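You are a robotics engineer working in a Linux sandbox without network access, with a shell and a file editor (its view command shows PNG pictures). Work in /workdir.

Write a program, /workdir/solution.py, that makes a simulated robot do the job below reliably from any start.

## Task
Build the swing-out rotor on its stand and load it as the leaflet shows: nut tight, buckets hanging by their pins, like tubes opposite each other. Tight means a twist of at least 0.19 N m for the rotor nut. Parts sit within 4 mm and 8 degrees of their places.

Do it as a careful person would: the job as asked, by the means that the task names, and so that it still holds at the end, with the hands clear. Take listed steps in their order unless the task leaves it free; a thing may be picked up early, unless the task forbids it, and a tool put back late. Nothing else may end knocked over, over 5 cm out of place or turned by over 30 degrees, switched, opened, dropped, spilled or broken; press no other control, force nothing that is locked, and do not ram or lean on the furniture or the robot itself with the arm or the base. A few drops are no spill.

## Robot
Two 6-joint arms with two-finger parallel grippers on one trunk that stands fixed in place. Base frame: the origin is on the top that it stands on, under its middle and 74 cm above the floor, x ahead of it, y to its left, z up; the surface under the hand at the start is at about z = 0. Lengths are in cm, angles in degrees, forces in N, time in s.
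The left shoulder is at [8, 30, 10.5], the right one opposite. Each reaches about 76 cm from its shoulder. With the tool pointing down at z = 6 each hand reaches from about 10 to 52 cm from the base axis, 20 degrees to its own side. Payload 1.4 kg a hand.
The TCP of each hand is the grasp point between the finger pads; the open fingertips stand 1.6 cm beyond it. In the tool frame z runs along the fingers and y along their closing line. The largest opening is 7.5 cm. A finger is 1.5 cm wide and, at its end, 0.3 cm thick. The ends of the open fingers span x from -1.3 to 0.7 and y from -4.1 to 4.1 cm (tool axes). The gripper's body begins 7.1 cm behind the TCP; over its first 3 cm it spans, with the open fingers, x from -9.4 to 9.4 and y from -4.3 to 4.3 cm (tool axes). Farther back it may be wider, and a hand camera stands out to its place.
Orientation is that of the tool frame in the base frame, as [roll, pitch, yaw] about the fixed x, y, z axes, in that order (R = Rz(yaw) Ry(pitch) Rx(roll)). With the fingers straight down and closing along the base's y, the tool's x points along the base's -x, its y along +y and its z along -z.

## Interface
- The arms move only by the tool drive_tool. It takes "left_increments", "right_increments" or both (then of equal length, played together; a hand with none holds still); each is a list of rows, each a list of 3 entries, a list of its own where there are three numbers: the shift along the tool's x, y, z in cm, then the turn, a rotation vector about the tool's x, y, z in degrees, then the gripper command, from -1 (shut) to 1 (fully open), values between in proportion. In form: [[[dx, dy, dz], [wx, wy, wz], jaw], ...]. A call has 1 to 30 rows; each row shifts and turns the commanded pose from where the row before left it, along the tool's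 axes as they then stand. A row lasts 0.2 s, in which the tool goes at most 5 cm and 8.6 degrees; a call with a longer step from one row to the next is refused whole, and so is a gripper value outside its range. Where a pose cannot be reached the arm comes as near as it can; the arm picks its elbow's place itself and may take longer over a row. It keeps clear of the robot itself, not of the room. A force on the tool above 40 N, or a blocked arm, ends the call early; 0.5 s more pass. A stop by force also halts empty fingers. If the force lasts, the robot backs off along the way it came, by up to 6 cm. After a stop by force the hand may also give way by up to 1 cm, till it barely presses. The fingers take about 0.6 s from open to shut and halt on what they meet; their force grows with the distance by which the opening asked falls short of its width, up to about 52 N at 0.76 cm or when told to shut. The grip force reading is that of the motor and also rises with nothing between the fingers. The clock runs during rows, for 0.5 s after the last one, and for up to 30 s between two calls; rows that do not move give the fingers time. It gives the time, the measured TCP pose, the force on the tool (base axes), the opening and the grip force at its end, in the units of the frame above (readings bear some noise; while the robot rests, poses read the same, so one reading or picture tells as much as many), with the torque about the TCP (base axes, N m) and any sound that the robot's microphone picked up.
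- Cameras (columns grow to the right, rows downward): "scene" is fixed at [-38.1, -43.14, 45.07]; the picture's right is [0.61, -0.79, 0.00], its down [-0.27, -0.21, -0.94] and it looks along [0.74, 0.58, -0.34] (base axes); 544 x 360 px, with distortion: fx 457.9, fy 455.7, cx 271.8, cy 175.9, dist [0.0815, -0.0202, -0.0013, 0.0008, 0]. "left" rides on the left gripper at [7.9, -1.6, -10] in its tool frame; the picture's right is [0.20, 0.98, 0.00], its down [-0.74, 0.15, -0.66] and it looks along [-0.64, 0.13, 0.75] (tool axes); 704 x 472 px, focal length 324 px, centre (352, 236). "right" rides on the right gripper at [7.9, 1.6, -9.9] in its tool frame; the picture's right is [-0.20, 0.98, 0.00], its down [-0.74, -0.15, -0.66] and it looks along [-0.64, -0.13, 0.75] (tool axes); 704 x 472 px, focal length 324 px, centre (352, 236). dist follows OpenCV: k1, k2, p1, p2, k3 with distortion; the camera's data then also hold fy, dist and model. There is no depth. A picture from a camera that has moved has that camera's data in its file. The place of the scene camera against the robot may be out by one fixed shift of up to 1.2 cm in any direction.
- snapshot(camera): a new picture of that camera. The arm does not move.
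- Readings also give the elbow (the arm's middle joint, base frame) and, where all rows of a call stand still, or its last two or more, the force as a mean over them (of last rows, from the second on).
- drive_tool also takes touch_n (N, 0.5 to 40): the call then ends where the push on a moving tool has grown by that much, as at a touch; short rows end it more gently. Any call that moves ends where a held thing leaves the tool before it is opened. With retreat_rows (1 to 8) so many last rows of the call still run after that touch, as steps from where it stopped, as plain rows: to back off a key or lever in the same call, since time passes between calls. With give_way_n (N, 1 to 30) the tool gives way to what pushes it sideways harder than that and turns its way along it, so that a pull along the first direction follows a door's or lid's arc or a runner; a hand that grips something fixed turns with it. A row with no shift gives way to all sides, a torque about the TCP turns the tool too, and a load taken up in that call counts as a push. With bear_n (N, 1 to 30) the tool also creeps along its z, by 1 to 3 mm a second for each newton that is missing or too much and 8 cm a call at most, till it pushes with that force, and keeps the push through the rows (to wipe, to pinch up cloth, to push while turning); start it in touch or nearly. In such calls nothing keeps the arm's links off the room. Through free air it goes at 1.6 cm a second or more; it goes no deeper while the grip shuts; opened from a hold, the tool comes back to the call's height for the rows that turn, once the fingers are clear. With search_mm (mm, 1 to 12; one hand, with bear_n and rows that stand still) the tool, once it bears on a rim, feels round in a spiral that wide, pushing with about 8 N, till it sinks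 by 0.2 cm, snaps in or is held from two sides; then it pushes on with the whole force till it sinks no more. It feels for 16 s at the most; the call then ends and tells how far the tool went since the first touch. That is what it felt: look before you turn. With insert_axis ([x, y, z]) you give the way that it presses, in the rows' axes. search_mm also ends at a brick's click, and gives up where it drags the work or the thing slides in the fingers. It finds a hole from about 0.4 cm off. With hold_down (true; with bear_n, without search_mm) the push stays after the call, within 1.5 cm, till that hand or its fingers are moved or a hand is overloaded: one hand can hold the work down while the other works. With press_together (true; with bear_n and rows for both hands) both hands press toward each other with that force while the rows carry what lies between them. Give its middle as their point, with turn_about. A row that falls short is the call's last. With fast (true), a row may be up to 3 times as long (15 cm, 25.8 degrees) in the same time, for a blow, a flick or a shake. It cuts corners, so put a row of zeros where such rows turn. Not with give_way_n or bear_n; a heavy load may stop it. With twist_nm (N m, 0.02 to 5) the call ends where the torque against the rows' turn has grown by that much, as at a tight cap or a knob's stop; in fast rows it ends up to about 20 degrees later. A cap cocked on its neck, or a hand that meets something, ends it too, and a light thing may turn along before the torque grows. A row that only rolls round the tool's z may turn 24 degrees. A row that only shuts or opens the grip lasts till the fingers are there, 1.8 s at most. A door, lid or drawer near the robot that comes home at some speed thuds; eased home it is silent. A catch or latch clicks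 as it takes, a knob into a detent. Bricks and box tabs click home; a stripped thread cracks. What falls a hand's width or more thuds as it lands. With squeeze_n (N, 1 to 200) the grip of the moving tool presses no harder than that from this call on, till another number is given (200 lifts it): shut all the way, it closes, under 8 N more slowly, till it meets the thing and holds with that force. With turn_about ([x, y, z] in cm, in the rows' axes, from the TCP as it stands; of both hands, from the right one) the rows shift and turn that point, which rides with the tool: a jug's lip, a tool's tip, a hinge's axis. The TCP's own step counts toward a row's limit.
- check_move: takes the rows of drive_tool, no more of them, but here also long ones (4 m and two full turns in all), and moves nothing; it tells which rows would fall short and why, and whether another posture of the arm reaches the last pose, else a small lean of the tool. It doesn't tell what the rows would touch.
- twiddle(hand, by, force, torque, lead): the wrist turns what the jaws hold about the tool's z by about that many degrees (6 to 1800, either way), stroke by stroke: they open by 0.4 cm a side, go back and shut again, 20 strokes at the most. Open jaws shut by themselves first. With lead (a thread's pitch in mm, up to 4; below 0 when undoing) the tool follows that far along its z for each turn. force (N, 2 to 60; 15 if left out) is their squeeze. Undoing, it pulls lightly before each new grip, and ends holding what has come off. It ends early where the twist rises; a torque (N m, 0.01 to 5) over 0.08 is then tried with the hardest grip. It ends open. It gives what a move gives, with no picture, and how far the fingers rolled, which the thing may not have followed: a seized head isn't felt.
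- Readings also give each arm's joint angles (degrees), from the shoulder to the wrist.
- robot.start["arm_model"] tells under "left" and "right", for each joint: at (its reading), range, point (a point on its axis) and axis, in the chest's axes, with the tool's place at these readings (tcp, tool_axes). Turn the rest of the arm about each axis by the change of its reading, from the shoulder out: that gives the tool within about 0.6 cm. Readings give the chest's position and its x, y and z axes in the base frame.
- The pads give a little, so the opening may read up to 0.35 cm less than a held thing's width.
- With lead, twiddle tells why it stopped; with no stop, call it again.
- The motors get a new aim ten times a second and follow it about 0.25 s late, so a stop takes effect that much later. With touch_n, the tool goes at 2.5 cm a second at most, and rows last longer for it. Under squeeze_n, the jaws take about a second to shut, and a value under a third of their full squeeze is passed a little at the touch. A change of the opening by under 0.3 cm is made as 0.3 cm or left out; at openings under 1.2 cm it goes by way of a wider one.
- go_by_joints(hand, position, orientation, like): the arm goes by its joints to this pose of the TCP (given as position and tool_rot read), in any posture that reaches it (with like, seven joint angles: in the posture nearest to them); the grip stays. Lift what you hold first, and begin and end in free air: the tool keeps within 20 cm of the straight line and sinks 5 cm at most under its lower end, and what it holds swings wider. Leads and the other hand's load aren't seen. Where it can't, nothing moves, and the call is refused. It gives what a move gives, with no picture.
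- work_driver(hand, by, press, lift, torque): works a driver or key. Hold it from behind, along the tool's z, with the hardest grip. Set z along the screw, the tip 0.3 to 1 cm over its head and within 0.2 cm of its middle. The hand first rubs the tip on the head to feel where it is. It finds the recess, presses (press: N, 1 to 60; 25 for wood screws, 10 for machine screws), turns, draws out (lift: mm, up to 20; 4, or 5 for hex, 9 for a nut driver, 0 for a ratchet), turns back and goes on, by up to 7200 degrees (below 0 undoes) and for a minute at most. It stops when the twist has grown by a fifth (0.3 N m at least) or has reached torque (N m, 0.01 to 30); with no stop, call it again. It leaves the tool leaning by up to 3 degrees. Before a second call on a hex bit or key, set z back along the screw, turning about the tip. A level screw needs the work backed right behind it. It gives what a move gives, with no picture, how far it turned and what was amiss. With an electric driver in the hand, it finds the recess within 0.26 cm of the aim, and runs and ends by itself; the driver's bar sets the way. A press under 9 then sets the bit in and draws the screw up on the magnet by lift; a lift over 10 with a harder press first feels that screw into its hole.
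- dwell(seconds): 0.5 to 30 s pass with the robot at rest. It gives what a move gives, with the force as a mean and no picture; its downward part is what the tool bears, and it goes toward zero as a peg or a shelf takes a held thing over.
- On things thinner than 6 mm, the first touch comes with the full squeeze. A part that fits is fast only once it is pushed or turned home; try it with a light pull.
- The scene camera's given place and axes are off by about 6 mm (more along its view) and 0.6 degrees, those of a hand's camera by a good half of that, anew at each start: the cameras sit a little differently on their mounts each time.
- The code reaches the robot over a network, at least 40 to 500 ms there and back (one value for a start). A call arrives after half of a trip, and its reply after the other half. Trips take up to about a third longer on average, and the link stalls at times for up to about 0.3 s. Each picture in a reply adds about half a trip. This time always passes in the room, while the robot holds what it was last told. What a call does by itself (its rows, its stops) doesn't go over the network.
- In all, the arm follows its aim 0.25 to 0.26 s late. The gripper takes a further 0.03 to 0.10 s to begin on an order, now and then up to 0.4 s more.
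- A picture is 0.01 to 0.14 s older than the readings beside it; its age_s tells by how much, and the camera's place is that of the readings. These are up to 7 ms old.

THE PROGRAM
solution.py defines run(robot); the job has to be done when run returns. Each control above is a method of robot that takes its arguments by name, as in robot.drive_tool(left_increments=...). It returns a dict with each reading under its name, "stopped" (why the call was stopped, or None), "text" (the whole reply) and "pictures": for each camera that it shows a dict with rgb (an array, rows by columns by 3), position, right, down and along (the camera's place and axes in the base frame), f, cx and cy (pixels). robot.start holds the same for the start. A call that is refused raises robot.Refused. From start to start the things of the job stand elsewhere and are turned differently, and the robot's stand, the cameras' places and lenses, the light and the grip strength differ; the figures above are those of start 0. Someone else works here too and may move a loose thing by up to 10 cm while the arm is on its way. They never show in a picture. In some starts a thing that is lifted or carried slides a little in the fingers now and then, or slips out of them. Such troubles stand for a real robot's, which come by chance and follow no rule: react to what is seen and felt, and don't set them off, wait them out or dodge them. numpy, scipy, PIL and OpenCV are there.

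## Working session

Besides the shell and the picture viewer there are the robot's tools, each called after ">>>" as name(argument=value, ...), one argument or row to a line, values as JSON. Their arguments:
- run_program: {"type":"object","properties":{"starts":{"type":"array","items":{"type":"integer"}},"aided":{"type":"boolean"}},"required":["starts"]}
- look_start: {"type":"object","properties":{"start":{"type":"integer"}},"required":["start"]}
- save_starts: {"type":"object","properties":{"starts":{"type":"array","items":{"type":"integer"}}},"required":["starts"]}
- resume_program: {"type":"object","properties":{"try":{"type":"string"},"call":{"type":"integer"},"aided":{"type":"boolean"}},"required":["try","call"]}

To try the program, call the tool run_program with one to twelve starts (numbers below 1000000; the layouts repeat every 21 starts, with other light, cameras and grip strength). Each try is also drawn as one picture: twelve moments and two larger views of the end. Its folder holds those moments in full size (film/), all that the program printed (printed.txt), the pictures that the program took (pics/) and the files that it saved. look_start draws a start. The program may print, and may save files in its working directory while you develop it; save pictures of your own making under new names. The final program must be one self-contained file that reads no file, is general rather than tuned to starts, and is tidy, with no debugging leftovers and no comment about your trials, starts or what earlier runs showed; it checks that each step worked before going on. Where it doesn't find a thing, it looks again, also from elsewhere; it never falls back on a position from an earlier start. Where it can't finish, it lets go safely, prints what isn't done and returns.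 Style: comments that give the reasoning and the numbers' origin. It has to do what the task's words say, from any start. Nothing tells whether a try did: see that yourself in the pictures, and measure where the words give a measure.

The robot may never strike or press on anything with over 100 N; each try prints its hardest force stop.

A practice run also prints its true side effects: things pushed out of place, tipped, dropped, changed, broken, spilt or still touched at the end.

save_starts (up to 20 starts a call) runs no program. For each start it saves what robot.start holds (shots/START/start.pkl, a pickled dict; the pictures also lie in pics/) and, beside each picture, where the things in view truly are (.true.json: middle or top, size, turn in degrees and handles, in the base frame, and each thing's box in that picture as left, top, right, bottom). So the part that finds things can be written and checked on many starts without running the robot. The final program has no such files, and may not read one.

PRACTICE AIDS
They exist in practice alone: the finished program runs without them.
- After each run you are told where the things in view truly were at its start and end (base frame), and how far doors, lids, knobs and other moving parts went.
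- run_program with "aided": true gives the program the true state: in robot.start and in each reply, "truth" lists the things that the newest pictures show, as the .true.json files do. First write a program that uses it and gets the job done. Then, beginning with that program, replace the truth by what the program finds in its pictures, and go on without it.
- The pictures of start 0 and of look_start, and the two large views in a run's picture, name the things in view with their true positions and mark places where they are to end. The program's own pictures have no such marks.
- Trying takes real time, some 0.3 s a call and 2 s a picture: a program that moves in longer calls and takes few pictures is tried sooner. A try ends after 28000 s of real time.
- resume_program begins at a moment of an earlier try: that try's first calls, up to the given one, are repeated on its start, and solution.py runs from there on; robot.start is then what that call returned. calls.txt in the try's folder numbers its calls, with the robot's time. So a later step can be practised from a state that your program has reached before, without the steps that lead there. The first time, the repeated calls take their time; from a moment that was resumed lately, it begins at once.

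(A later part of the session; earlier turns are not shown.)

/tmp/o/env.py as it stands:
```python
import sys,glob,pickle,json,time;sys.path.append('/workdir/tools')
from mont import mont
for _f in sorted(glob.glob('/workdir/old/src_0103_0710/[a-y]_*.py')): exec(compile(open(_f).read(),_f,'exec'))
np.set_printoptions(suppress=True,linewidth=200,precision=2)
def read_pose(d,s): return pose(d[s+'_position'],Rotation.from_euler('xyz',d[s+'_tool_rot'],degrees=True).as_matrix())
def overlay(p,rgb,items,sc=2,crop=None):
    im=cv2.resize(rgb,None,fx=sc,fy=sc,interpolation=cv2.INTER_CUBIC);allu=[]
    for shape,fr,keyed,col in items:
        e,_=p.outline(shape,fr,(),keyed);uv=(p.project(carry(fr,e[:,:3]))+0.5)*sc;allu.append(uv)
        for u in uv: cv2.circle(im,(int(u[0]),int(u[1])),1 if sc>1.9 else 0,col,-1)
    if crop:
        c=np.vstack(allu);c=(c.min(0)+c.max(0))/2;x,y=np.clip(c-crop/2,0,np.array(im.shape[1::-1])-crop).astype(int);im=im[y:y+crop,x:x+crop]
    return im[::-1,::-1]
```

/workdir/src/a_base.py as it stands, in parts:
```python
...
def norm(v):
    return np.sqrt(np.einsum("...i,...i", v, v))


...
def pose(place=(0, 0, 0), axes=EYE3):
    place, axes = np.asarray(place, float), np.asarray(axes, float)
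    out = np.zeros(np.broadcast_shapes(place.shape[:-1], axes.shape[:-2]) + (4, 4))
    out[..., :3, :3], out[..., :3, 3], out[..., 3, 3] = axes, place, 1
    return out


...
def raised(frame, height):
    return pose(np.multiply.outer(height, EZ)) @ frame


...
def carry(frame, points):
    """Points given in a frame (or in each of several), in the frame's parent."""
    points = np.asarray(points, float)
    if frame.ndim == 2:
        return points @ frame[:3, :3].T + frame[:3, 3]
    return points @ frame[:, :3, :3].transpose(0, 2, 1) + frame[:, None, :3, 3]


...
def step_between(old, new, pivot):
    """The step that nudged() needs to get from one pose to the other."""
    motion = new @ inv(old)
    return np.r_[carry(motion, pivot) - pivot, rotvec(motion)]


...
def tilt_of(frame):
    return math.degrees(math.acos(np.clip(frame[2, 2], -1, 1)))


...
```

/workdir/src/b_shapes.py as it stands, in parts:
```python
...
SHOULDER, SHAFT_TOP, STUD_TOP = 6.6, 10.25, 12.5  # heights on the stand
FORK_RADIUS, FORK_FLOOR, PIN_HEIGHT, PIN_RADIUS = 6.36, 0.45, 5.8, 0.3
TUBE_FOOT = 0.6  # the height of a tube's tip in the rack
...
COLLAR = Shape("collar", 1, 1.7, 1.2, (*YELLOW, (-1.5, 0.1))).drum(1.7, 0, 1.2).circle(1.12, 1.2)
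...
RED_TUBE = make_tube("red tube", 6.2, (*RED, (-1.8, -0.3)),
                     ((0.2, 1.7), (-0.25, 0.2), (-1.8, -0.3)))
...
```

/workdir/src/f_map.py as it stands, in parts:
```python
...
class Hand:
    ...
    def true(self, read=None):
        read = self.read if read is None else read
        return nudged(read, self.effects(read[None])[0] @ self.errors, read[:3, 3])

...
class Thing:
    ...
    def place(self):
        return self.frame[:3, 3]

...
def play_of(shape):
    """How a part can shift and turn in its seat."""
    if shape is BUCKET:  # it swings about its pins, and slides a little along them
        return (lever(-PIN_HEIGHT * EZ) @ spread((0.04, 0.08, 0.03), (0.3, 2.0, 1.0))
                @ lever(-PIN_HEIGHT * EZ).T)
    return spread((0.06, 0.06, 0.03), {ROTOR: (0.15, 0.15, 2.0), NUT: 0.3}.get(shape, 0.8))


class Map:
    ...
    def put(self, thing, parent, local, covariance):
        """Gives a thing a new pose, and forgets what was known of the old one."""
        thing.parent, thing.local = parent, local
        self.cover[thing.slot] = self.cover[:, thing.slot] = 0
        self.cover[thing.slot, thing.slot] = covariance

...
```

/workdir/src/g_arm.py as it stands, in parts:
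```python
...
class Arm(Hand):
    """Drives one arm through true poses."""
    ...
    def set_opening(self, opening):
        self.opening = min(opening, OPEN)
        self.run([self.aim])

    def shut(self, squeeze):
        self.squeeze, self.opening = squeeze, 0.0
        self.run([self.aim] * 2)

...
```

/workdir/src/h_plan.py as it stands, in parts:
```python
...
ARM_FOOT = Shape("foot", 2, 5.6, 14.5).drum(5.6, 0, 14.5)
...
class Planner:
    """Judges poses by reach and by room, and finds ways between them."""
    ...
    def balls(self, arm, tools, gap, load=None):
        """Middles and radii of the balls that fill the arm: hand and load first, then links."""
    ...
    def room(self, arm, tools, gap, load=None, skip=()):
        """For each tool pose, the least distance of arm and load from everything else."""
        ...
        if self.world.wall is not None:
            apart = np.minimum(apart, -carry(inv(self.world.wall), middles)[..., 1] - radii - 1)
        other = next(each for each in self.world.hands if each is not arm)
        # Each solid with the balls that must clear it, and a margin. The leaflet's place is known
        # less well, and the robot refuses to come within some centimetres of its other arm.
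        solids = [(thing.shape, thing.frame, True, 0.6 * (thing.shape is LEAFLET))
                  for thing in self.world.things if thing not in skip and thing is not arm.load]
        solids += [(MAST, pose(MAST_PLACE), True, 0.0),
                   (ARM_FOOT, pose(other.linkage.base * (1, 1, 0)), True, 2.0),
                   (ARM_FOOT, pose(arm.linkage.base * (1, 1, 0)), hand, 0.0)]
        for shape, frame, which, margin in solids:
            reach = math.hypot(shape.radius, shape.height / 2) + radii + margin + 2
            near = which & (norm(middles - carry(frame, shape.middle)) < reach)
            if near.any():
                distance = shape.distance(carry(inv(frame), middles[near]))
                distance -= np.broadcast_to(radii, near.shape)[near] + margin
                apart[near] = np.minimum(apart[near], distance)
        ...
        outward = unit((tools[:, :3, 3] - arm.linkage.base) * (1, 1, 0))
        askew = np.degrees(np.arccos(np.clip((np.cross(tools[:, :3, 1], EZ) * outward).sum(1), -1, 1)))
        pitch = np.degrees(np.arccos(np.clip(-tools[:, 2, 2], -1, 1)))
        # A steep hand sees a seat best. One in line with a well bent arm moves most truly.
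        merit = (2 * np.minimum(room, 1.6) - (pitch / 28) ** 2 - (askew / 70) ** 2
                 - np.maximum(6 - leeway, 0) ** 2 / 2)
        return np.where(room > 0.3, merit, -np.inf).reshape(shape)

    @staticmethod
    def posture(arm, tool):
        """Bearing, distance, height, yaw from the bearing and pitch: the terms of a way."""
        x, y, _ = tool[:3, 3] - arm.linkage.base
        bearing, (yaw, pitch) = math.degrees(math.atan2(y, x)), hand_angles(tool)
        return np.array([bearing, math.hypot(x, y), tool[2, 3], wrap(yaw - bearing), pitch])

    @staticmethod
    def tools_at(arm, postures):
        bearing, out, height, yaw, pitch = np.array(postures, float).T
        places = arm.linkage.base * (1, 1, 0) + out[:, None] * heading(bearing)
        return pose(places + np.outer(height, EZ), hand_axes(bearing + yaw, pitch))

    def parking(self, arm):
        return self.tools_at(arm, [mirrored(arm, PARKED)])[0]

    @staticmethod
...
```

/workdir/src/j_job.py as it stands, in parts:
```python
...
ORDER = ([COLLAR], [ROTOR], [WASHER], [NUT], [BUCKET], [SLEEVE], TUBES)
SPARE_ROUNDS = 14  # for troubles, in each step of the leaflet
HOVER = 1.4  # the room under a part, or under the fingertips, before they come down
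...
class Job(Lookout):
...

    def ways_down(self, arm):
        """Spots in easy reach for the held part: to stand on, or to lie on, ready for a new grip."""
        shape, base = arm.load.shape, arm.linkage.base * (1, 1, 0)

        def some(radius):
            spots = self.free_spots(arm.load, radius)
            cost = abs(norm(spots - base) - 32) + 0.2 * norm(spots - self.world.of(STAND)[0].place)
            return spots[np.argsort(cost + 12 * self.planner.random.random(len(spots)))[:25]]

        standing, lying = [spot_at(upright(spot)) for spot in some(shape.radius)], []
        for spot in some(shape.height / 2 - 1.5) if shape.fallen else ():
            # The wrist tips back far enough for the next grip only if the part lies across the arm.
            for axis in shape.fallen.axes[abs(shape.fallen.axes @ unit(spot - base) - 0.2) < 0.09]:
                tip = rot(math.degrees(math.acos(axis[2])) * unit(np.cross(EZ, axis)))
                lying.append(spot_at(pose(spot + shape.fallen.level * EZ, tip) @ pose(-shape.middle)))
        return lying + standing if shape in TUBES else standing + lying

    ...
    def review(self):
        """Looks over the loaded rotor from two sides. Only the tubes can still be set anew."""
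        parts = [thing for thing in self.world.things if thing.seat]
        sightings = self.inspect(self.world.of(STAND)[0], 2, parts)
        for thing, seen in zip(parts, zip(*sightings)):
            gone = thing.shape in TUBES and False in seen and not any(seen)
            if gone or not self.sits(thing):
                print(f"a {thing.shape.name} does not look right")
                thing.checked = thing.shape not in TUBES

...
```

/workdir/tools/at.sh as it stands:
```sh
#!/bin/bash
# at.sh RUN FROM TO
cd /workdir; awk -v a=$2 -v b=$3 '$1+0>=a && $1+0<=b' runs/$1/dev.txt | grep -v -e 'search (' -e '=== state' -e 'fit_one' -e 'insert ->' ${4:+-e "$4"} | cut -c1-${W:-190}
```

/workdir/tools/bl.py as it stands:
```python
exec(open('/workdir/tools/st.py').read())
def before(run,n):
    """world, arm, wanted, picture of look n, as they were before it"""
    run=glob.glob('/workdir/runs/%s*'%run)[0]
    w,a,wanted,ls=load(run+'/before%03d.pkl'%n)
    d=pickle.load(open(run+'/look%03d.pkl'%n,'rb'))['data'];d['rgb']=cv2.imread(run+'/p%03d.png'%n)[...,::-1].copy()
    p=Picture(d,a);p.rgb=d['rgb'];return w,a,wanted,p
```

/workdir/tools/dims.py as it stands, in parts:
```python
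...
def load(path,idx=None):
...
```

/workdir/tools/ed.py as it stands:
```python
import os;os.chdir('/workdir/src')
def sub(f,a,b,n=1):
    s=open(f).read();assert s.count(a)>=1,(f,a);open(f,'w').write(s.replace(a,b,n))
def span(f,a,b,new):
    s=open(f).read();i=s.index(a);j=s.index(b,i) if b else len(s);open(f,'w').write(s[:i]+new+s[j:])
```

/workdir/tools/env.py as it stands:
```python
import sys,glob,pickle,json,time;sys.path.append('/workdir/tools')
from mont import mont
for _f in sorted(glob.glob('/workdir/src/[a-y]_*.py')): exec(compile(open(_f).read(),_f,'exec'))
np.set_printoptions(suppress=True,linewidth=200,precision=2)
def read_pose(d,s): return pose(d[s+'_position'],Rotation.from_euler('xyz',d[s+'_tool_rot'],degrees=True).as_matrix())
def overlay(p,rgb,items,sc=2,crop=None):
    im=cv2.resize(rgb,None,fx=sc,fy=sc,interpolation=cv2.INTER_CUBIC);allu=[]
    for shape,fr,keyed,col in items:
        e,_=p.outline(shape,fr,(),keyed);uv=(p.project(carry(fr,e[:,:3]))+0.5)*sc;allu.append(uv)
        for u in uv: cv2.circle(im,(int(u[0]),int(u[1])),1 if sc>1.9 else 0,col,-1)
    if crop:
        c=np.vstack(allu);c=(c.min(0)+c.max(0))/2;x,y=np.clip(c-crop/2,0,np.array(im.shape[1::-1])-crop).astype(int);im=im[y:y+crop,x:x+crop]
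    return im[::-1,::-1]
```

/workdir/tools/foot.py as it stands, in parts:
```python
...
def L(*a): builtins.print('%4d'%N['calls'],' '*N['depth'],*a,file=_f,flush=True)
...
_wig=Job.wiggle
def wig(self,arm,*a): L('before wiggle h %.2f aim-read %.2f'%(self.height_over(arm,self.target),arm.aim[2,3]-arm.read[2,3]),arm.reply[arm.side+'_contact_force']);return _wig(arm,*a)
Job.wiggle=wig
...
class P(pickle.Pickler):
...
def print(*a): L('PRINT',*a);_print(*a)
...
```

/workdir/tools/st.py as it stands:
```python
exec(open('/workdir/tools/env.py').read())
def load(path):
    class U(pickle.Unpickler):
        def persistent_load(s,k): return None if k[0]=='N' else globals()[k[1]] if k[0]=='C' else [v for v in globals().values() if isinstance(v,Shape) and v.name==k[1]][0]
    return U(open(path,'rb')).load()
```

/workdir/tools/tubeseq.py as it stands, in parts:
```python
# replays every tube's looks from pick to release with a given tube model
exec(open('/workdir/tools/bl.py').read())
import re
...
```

```bash
cd /workdir && sed -n 155,164p runs/032_start67/calls.txt | cut -c1-200; python3 tools/show.py 032_start67 52 53 54 -s 0.75 -w 3 -e 2; cat > /tmp/q.py <<'E'
exec(open('/workdir/tools/bl.py').read())
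for n in (52,53,54):
    w,a,wanted,p=before('032_start67',n);P=Planner();P.world=w
    print(n,P.posture(a,a.true()).round(1),'aim-read',step_between(a.read,a.aim,a.read[:3,3]),a.reply['left_contact_force'],a.reply['left_ft_torque'],a.reply['left_joint angles'],'room',P.room(a,a.true()[None],a.gap,None,wanted))
    print(a.reply['text'][:300].replace('\n',' | '))
    m,r=P.balls(a,a.true()[None],a.gap);print(m[0,-9:].round(0).tolist())
print([(t.shape.name,t.place.round(0)[:2].tolist()) for t in w.things if norm(t.place-wanted[0].place)<25]);print(a.linkage.range)
E
python3 /tmp/q.py
```

```text
155 400.6 s check_move
156 406.0 s drive_tool
157 408.6 s drive_tool
158 409.1 s snapshot
159 415.0 s drive_tool
160 420.3 s drive_tool
161 420.8 s snapshot
162 423.9 s drive_tool
163 425.5 s drive_tool
164 427.4 s drive_tool
52 [-78.9  50.2   4.1  30.9  23.3] aim-read [-0.08 -0.01  0.77 -0.94 -0.06  0.27] [1.0, -7.1, 0.6] [0.01, 0.02, -0.05] [81.7, 43.0, 0.0, 63.6, 50.0, 102.5, 33.5] room [1.51]
time_s: 399.1 | left_position: [14.6, -20.69, 4.9] | left_tool_rot: [-176.7, 26.1, 135.2] | left_contact_force: [1.0, -7.1, 0.6] | left_ft_torque: [0.01, 0.02, -0.05] | left_finger_gap: 4.7 | left_grip_force: 0.1 | left_joint angles: [81.7, 43.0, 0.0, 63.6, 50.0, 102.5, 33.5] | left_elbow: [8.92, 10.19, 29.8] | right
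[[6.0, -12.0, 11.0], [8.0, 21.0, 18.0], [8.0, 17.0, 22.0], [9.0, 14.0, 26.0], [9.0, 10.0, 29.0], [11.0, -0.0, 29.0], [12.0, -5.0, 29.0], [13.0, -10.0, 28.0], [14.0, -15.0, 28.0]]
53 [-79.   50.5   2.9  31.1  24.5] aim-read [-0.13  0.2  -1.15  0.87  0.46  0.16] [0.6, 0.1, 1.7] [0.07, 0.02, -0.02] [81.9, 42.7, 0.0, 66.7, 46.1, 102.9, 33.9] room [1.37]
time_s: 408.6 | left_position: [14.55, -21.01, 3.9] | left_tool_rot: [-175.9, 27.2, 135.8] | left_contact_force: [0.6, 0.1, 1.7] | left_ft_torque: [0.07, 0.02, -0.02] | left_finger_gap: 4.7 | left_grip_force: 0.1 | left_joint angles: [81.9, 42.7, 0.0, 66.7, 46.1, 102.9, 33.9] | left_elbow: [8.79, 10.29, 29.9] | right
[[6.0, -12.0, 9.0], [8.0, 21.0, 18.0], [8.0, 17.0, 22.0], [9.0, 14.0, 26.0], [9.0, 10.0, 30.0], [11.0, 0.0, 28.0], [12.0, -5.0, 28.0], [13.0, -10.0, 27.0], [13.0, -15.0, 27.0]]
54 [-78.8  50.3   2.2  28.9  24.1] aim-read [-0.11  0.01 -1.53  1.11 -1.31  0.98] [0.6, -1.6, 0.6] [-0.01, 0.01, -0.01] [81.7, 42.7, 0.0, 68.4, 44.5, 102.0, 31.7] room [1.5]
time_s: 420.3 | left_position: [14.64, -20.78, 3.18] | left_tool_rot: [-176.3, 26.8, 133.5] | left_contact_force: [0.6, -1.6, 0.6] | left_ft_torque: [-0.01, 0.01, -0.01] | left_finger_gap: 4.7 | left_grip_force: 0.0 | left_joint angles: [81.7, 42.7, 0.0, 68.4, 44.5, 102.0, 31.7] | left_elbow: [8.89, 10.3, 29.88] | ri
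[[7.0, -12.0, 9.0], [8.0, 21.0, 18.0], [8.0, 17.0, 22.0], [9.0, 14.0, 26.0], [9.0, 10.0, 30.0], [11.0, 0.0, 28.0], [12.0, -5.0, 28.0], [13.0, -10.0, 27.0], [14.0, -15.0, 26.0]]
[('sleeve', [28.0, -6.0]), ('nut', [16.0, -20.0]), ('sleeve', [35.0, -33.0]), ('sleeve', [22.0, -25.0]), ('sleeve', [24.0, -12.0])]
[[-148.  173.]
 [ -88.  118.]
 [   2.  175.]
 [ -88.   88.]
 [   2.  178.]
 [-118.  118.]]
```

View /workdir/pics/show.png

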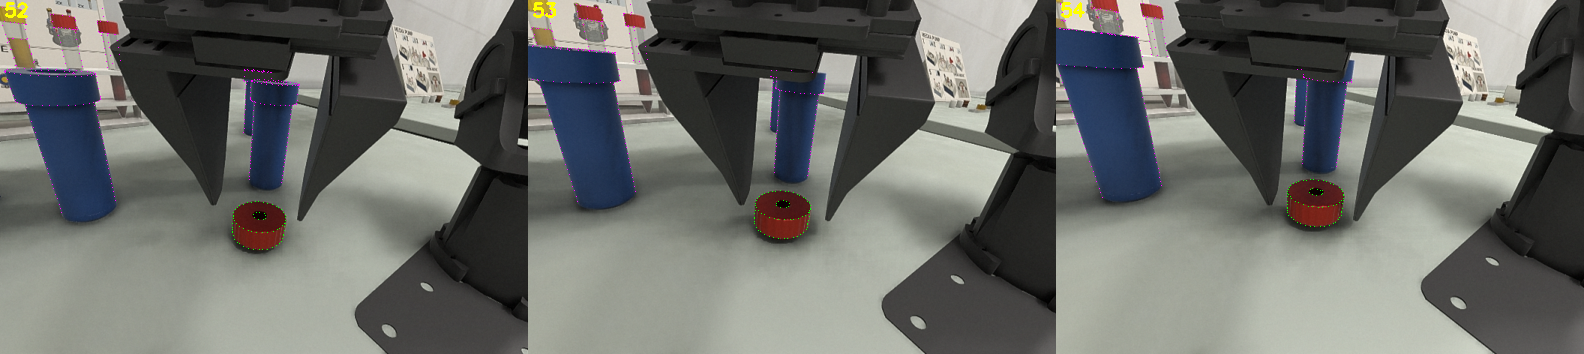

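```bash
cd /workdir && cat > /tmp/q.py <<'E'
exec(open('/workdir/tools/bl.py').read())
for run in sorted(glob.glob('runs/032*')):
    J=load(sorted(glob.glob(run+'/state*.pkl'))[-1]);out=[]
    for t in J.world.things:
        if t.seat:
            off=carry(t.local,t.shape.landmark)-carry(t.seat.local,t.shape.landmark)
            if norm(off)>0.15 or tilt_of(t.local)>2.5: out.append('%s %s %.1f'%(t.shape.name[:3],off.round(2),tilt_of(t.local)))
    print(run[-2:],*out)
E
python3 /tmp/q.py; W=220 tools/at.sh 032_start65 730 750; W=220 tools/at.sh 032_start62 828 838
```

```text
61 buc [ 0.04 -0.1  -0.13] 1.0 buc [-0.   -0.14 -0.14] 0.3 buc [-0.07  0.06 -0.16] 0.3
62 buc [-0.09 -0.11 -0.1 ] 0.6 was [ 0.02 -0.21  0.05] 6.1 buc [ 0.08 -0.03 -0.13] 0.1
63 yel [-0.   -0.15 -0.03] 1.1 buc [ 0.12  0.07 -0.1 ] 0.4
64 buc [ 0.08  0.03 -0.16] 0.7 buc [ 0.05  0.1  -0.15] 0.5 buc [-0.09  0.14 -0.18] 0.5 rot [ 0.01 -0.05  0.15] 0.4 sle [-0.09  0.15 -0.04] 2.5 red [ 0.15 -0.07  0.04] 1.8
65 buc [-0.06 -0.08 -0.17] 1.1 buc [-0.05  0.13 -0.16] 0.5 col [ 0.08 -0.01 -0.13] 1.5 buc [ 0.1   0.07 -0.13] 0.5 buc [-0.11 -0.17 -0.22] 6.1 sle [0.1  0.05 0.06] 5.9
67 buc [ 0.06  0.09 -0.12] 0.6 buc [ 0.11  0.05 -0.11] 0.4
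78 buc [-0.04  0.14 -0.1 ] 0.8 rot [0.03 0.03 0.17] 0.6 nut [ 0.05 -0.02  0.16] 0.4 buc [ 0.13 -0.13 -0.13] 0.5 buc [-0.04 -0.12 -0.12] 0.3
80 buc [ 0.13  0.11 -0.14] 0.6 buc [ 0.09  0.17 -0.17] 0.7
 730   look#182 l TTTTT yel q0.79 s1.18 x5 | sle q0.83 s0.46 x3
 735   lower -> True rel [ 0.02 -0.02  0.13] tilt 0.5 twist -0.0 F [1.9, -0.6, 1.7]
 736   look#183 l TTTTT buc q0.48 s0.53 x30 | *buc q0.70 s0.49 x15 | sle q0.78 s0.45 x20 | yel q0.81 s0.48 x2
 739   look#184 l TTTTT sle q0.76 s0.43 x9 | yel q0.87 s0.72 x32 | *yel q0.86 s0.70 x2
 739  let_go L seat(sleeve [26.9 18.1  4.1]) ->  
 741    look#185 l T yel q0.85 s0.69 x3
 743    look#186 l T *buc q0.78 s0.49 x22 | yel q0.81 s0.68 x107 | *yel q0.86 s0.68 x3
 743   inspect yellow tube[26.7 18.1  4.3] 2 -> ((),())  2.7s
 743  check yellow tube[26.7 18.1  4.3] ->   2.7s
 745    look#187 l T?T?T?TTTTTTTT?T? *buc q0.75 s0.30 x8 | *sle q0.89 s0.47 x3
 747    look#188 l T?TTT?TTT?TTTT?T? *buc q0.81 s0.24 x3
 747   inspect stand[33.  16.2  0. ] 2 .. -> (..,..) 
 747   PRINT a bucket does not look right
 747  review ->  
 747  PRINT The rotor is built and loaded.
 749  recover ->  
 750  recover ->  
 750  recover ->  
 750  recover ->  
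 750  cpu 162 pics 189
 829   look#199 r TT?TT sle q0.81 s0.48 x14 | yel q0.88 s0.72 x5
 829  let_go R seat(sleeve [35.7 10.5  4.1]) ->  
 833    look#200 l TT?TTTT?T?TT?T?TT sle q0.82 s0.51 x3
 837    look#201 r T???TTTTT?TT?TTTT *was q0.51 s0.48 x17
 837   inspect stand[36.5  4.1 -0. ] 2 .. -> (..,..) 
 837   PRINT a washer does not look right
 837  review ->  
 837  PRINT The rotor is built and loaded.
```

```bash
cd /workdir && python3 - <<'E'
exec(open('/workdir/tools/ed.py').read())
sub('b_shapes.py','6.36, 0.45, 5.8, 0.3','6.36, 0.4, 5.8, 0.3')
sub('h_plan.py','(ARM_FOOT, pose(other.linkage.base * (1, 1, 0)), True, 2.0)','(ARM_FOOT, pose(other.linkage.base * (1, 1, 0)), True, 3.5)')
span('j_job.py','    @staticmethod\n    def sits(thing):','    def ways_down','''    @staticmethod
    def sits(thing, within=0.3, tilt=5.0):
        """Whether a part is in its seat; unless told so, by a stricter measure than the task's."""
        if not thing.seat:
            return False
        off = carry(thing.local, thing.shape.landmark) - carry(thing.seat.local, thing.shape.landmark)
        return max(norm(off[:2]), off[2]) < within and (thing.seat.deep or tilt_of(thing.local) < tilt)

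''')
sub('j_job.py','''        parts = [thing for thing in self.world.things if thing.seat]
        sightings''','''        parts = [thing for thing in self.world.things if thing.seat]
        for thing in parts:  # they are measured afresh
            self.world.put(thing, thing.parent, thing.seat.local, play_of(thing.shape))
        sightings''')
sub('j_job.py','if gone or not self.sits(thing):','if gone or not self.sits(thing, *TOLERANCE):')
sub('j_job.py','SPARE_ROUNDS = 14','TOLERANCE = (0.4, 8.0)  # how far off and how askew the task lets a part sit\nSPARE_ROUNDS = 14')
E
bash tools/simall.sh | grep -c -v FAIL; grep -h -i -e 'left the tool' runs/*/dev.txt | cut -c1-100; grep -B1 -h 'PRINT.*slipped out' runs/0[23]*/dev.txt | grep -v PRINT| cut -c1-120
cat > /tmp/drop.py <<'E'
# test rig: lets each kind of part go once during its lift
DROPS={}
_rise=Arm.rise;_rng=np.random.default_rng(int(time.time()))
def rise(self,height):
    t=self.load
    if t and not self.robot.job.target and not DROPS.get(t.shape) and t.shape is not COLLAR:
        DROPS[t.shape]=1;h=min(height,_rng.uniform(3.5,6.5)) if t.shape is not RED_TUBE else height
        _rise(self,h);self.load=None;self.set_opening(self.gap+1.0);self.run([raised(self.aim,3)]);self.shut(20);self.load=t;L('PRINT rig: let go at %.1f'%h);self.run([self.aim])
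    _rise(self,height)
Arm.rise=rise
E
python3 tools/build.py tools/foot.py /tmp/drop.py && python3 tools/smoke.py 2>&1 | tail -1 | cut -c1-80
```

```text
20
 354    STOP stopped in row 27 (left hand): the held thing left the tool; the commanded pose is now 
 354    stroke 22 90..-90 ended -90 h 0.10 [-0.04, -0.01, 0.05] [-3.0, 0.3, -1.6] stopped in row 27 
 337   STOP stopped in row 15 (left hand): the held thing left the tool; the commanded pose is now t
 351   STOP stopped in row 13 (left hand): the held thing left the tool; the commanded pose is now t
 358   STOP stopped in row 12 (left hand): the held thing left the tool; the commanded pose is now t
 372   STOP stopped in row 11 (left hand): the held thing left the tool; the commanded pose is now t
 379   STOP stopped in row 11 (left hand): the held thing left the tool; the commanded pose is now t
 393   STOP stopped in row 11 (left hand): the held thing left the tool; the commanded pose is now t
 400   STOP stopped in row 14 (left hand): the held thing left the tool; the commanded pose is now t
 448   STOP stopped in row 14 (left hand): the held thing left the tool; the commanded pose is now t
 475   STOP stopped in row 15 (left hand): the held thing left the tool; the commanded pose is now t
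 501   STOP stopped in row 11 (left hand): the held thing left the tool; the commanded pose is now t
 261   STOP stopped in row 21 (left hand): the held thing left the tool; the commanded pose is now t
 261  search (collar) !! the left arm was stopped: stopped in row 21 (left hand): the held thing lef
 261  PRINT the left arm was stopped: stopped in row 21 (left hand): the held thing left the tool; t
 649   STOP stopped in row 6 (right hand): the held thing left the tool; the commanded pose is now t
 649  pick R sleeve[ 40.5 -20.6   2.4] (8,9) !! the right arm was stopped: stopped in row 6 (right h
 649  PRINT the right arm was stopped: stopped in row 6 (right hand): the held thing left the tool; 
 494    STOP stopped in row 6 (left hand): the held thing left the tool; the commanded pose is now t
  63   STOP stopped in row 9 (left hand): the held thing left the tool; the commanded pose is now th
 494  insert L seat(rotor [24.8 23.3  3. ]) !! the bucket has slipped out of the fingers
--
  63  pick L collar[33.7  2.6  5.5] (2,3) !! the collar has slipped out of the fingers
2520 lines
Given up: too much has gone wrong. Not done: 1 x collar, 1 x rotor, 1 x washer, 
```

```bash
cd /workdir && ls && ls src tools && wc -l src/*.py && cat /tmp/drop.py && cat tools/foot.py && cat tools/build.py
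```

```text
old
pics
runs
shots
solution.py
src
start0
tools
src:
a_base.py
b_shapes.py
c_picture.py
e_kin.py
f_map.py
g_arm.py
h_plan.py
i_look.py
j_job.py
kin0.py
vis0.py

tools:
alllay.py
at.sh
bl.py
boxpose.py
build.py
cases.pkl
cases.py
chk.py
dims.json
dims.py
ed.py
env.py
fing.py
foot.py
heldseq.py
inserts.py
last.sh
lay.json
layouts.py
mont.py
old.py
replay.py
res.sh
show.py
sim.py
simall.sh
slip.sh
sliplist.py
slipshow.py
sliptest.py
smoke.py
st.py
sum.sh
sv.py
t_cal.py
t_map.py
t_plan.py
tab
tubeseq.py
   149 src/a_base.py
   254 src/b_shapes.py
   270 src/c_picture.py
    60 src/e_kin.py
   423 src/f_map.py
   138 src/g_arm.py
   200 src/h_plan.py
   221 src/i_look.py
   657 src/j_job.py
    31 src/kin0.py
    75 src/vis0.py
  2478 total
# test rig: lets each kind of part go once during its lift
DROPS={}
_rise=Arm.rise;_rng=np.random.default_rng(int(time.time()))
def rise(self,height):
    t=self.load
    if t and not self.robot.job.target and not DROPS.get(t.shape) and t.shape is not COLLAR:
        DROPS[t.shape]=1;h=min(height,_rng.uniform(3.5,6.5)) if t.shape is not RED_TUBE else height
        _rise(self,h);self.load=None;self.set_opening(self.gap+1.0);self.run([raised(self.aim,3)]);self.shut(20);self.load=t;L('PRINT rig: let go at %.1f'%h);self.run([self.aim])
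    _rise(self,height)
Arm.rise=rise
import glob,pickle,time,traceback,functools
DEV=dict(stop=None)
NAME={'rotor stand':'stand','swing bucket':'bucket','tube sleeve':'sleeve','thick washer':'washer','rotor nut':'nut'}
np.set_printoptions(suppress=True,linewidth=200,precision=2)
_f=open('dev.txt','a');N=dict(calls=0,pics=0,depth=0,t=0)
import builtins
def L(*a): builtins.print('%4d'%N['calls'],' '*N['depth'],*a,file=_f,flush=True)
def _d(x):
    if isinstance(x,Arm): return x.side[0].upper()
    if isinstance(x,Thing): return '%s%s'%(x.shape.name,x.place.round(1))
    if isinstance(x,Seat): return 'seat(%s %s)'%(x.parent.shape.name if x.parent else 'table',x.frame[:3,3].round(1))
    if isinstance(x,Shape): return x.name
    if isinstance(x,np.ndarray): return str(x[:3,3].round(1)) if x.shape==(4,4) else str(x.round(2)) if x.size<8 else '..'
    if isinstance(x,(list,tuple)): return '('+','.join(map(_d,x))+')' if len(x)<7 else '..'
    return '%.2f'%x if isinstance(x,float) else str(x)
def trace(cls,name,post=None):
    f=getattr(cls,name,None)
    if f is None: return
    def g(self,*a,**k):
        N['depth']+=1;t=time.process_time()
        try: r=f(self,*a,**k)
        except Trouble as e: N['depth']-=1;L(name,*map(_d,a),'!!',e);raise
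        N['depth']-=1;L(name,*(map(_d,a) if name not in('sight','lower','insert','bring') else ()),'->',_d(r) if r is not None else '',post(self,*a) if post else '',*(['%.1fs'%(time.process_time()-t)] if time.process_time()-t>2 else []));return r
    setattr(cls,name,g)
def _post(self,arm,*a): return 'posture %s'%Planner.posture(arm,arm.true()).round(0)
for n in 'plan inspect insert let_go survey tighten stroke_for recover search check review'.split(): trace(Job,n)
trace(Job,'pick',lambda s,arm,*a:'gap %.2f %s'%(arm.gap,_post(s,arm)));trace(Job,'bring',_post)
def _rel(s,arm,seat,*a):
    m=step_between(seat.frame,arm.load.frame,arm.load.place);return 'rel %s tilt %.1f twist %.1f F %s'%(m[:3].round(2),tilt_of(arm.load.frame),wrap(m[5],arm.load.shape.period or 1e-3),arm.reply[arm.side+'_contact_force'])
for n in 'sight lower'.split(): trace(Job,n,_rel)
_arr,_run=Arm.arrive,Arm.run;TR=[]
def arun(self,*a,**k): _run(self,*a,**k);TR.append(self.true())
def arrive(self,goal,pivot,*a,**k):
    TR.clear()
    try: _arr(self,goal,pivot,*a,**k)
    finally: L('arrive z%.1f'%pivot[2],*[(10*step_between(t,goal,pivot)[:3]).round(1) for t in TR],'rot %.1f'%norm(step_between(TR[-1],goal,pivot)[3:]) if TR else '')
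Arm.arrive,Arm.run=arrive,arun
_wig=Job.wiggle
def wig(self,arm,*a): L('before wiggle h %.2f aim-read %.2f'%(self.height_over(arm,self.target),arm.aim[2,3]-arm.read[2,3]),arm.reply[arm.side+'_contact_force']);return _wig(arm,*a)
Job.wiggle=wig
NOTES=[];FITS=[];_try,_mea,_upd=Map.try_fit,Map.measure,Map.update
def tryf(self,*a): f=_try(self,*a);FITS.append([f,False]);return f
def upd(self,rows,info,pull):
    for f in FITS: f[1]=f[1] or (f[0] is not None and f[0].info is info)
    _upd(self,rows,info,pull)
def mea(self,p,ts,*a):
    FITS.clear();r=_mea(self,p,ts,*a)
    NOTES.extend((ts,f,k>0) for k,(f,used) in enumerate(FITS) if f is not None and (k==0 or used));del NOTES[:-200];return r
Map.try_fit,Map.measure,Map.update=tryf,mea,upd
class P(pickle.Pickler):
    def persistent_id(s,o): return ('S',o.name) if isinstance(o,Shape) else ('C',o.__name__) if isinstance(o,type) and globals().get(o.__name__) is o else ('N',0) if isinstance(o,Proxy) else None
_look=Lookout.look;_snap=Lookout.snapshot
def snap(self,arm):
    global PIC;PIC=_snap(self,arm);return PIC
Lookout.snapshot=snap
def look(self,arm,*wanted):
    P(open('before%03d.pkl'%N['pics'],'wb')).dump((self.world,arm,wanted,self.last_seen))
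    NOTES.clear();before=set(self.world.things);r=_look(self,arm,*wanted)
    out=['%s%s q%.2f s%.2f x%.0f'%('*'*lo,ts[0].shape.name[:3] if len(ts)==1 else 'G%d'%len(ts),f.quality,f.share,f.surprise) for ts,f,lo in NOTES if lo or (len(ts)==1 and ts[0] in wanted[:2]) or f.share>0.5 and(f.quality<0.5)]
    ch=['%s%s'%('+' if t not in before else '-',_d(t)) for t in before^set(self.world.things)]
    L('look#%d'%(N['pics']-1),arm.side[0],''.join('?' if x is None else 'T' if x else 'F' for x in r),' | '.join(out),*ch)
    p=PIC;pickle.dump(dict(data=N['data'],camera=p.camera,f=p.focal,mount=arm.eye.mount,gap=p.gap,things=[(t.shape.name,t.frame,t.turn_known,t in wanted) for t in self.world.things],truth=N.get('truth')),open('look%03d.pkl'%(N['pics']-1),'wb'))
    return r
Lookout.look=look
_play=Arm.play
def play(self,*a,**k):
    r=_play(self,*a,**k)
    if r: L('STOP',r,self.reply[self.side+'_ft_torque'],self.reply[self.side+'_contact_force'],'gap',self.gap,[l for l in self.reply['text'].split('\n') if 'reach' in l])
    return r
Arm.play=play
class Proxy:
    def __init__(s,robot): s.r=robot;s.start=robot.start;s.Refused=robot.Refused;s.log=[];s.survey=True
    def __getattr__(s,n):
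        f=getattr(s.r,n)
        def g(**k):
            r=f(**k);N['calls']+=1
            for k2 in r:
                if 'sound' in k2 or 'hear' in k2: L('SOUND',k2,r[k2])
            if n=='snapshot':
                N['truth']=r.get('truth');N['data']={a:b for a,b in r['pictures'][k['camera']].items() if a!='rgb'};cv2.imwrite('p%03d.png'%N['pics'],r['pictures'][k['camera']]['rgb'][...,::-1]);N['pics']+=1
                if s.survey: r['cam']=k['camera'];r['gap']=[a for a in s.job.arms if a.side==k['camera']][0].gap;s.log.append(r)
            return r
        return g
def save_state(job):
    P(open('state%04d.pkl'%N['calls'],'wb')).dump(job)
def load_state(path,robot):
    class U(pickle.Unpickler):
        def persistent_load(s,k): return robot if k[0]=='N' else globals()[k[1]] if k[0]=='C' else [v for v in globals().values() if isinstance(v,Shape) and v.name==k[1]][0]
    job=U(open(path,'rb')).load();job.robot=robot;N['calls']=int(path[-8:-4])
    for a in job.arms: a.robot=robot
    for t in job.world.things: t.__dict__.setdefault('failed',[])
    return job
_adv=Job.advance
def advance(self):
    save_state(self);L('=== state saved');return _adv(self)
Job.advance=advance
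_survey=Job.survey
def survey(self):
    try: _survey(self)
    finally:
        if self.robot.survey: pickle.dump((self.robot.start,self.robot.log),open('log.pkl','wb'));self.robot.survey=False;self.robot.log=[]
    L(' '.join('%s/%.0f'%(_d(t),t.merit)+('y%.0f'%yaw_of(t.frame) if t.shape.period and t.turn_known else '') for t in self.world.things),[s.name for s in self.missing()])
    L([a.errors[:6].round(1) for a in self.arms])
Job.survey=survey
trace(Job,'nut_height',lambda s,arm,n:'')
_run_all=run;_init=Job.__init__
def init(self,robot): robot.job=self;_init(self,robot)
Job.__init__=init
def main(robot): _run_all(robot)
_print=builtins.print
def print(*a): L('PRINT',*a);_print(*a)
def resumed(path,robot):
    job=robot.job=load_state(glob.glob('/workdir/runs/'+path.split('/')[0]+'*')[0]+'/state%04d.pkl'%int(path.split('/')[1]),robot);robot.survey=False;return job
def go_on(job):
    try: job.work()
    except Stuck as e: print('Stuck',e)
    job.leave()
def run(robot):
    try: main(Proxy(robot))
    except (Exception,SystemExit) as e:
        L(traceback.format_exc()[-600:] if not isinstance(e,(Trouble,Stuck)) else e);print('EXC',repr(e))
    L('cpu %.0f'%time.process_time(),'pics',N['pics'])
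import glob,sys,os
def source(dev=False):
    return '\n\n\n'.join(open(f).read().strip('\n') for f in sorted(glob.glob('/workdir/src/[a-y]_*.py')))+'\n'
if __name__=='__main__':
    s=source()
    for extra in sys.argv[1:]: s+='\n\n'+open(extra).read()
    compile(s,'solution.py','exec');open('/workdir/solution.py','w').write(s);print(len(s.splitlines()),'lines')
```

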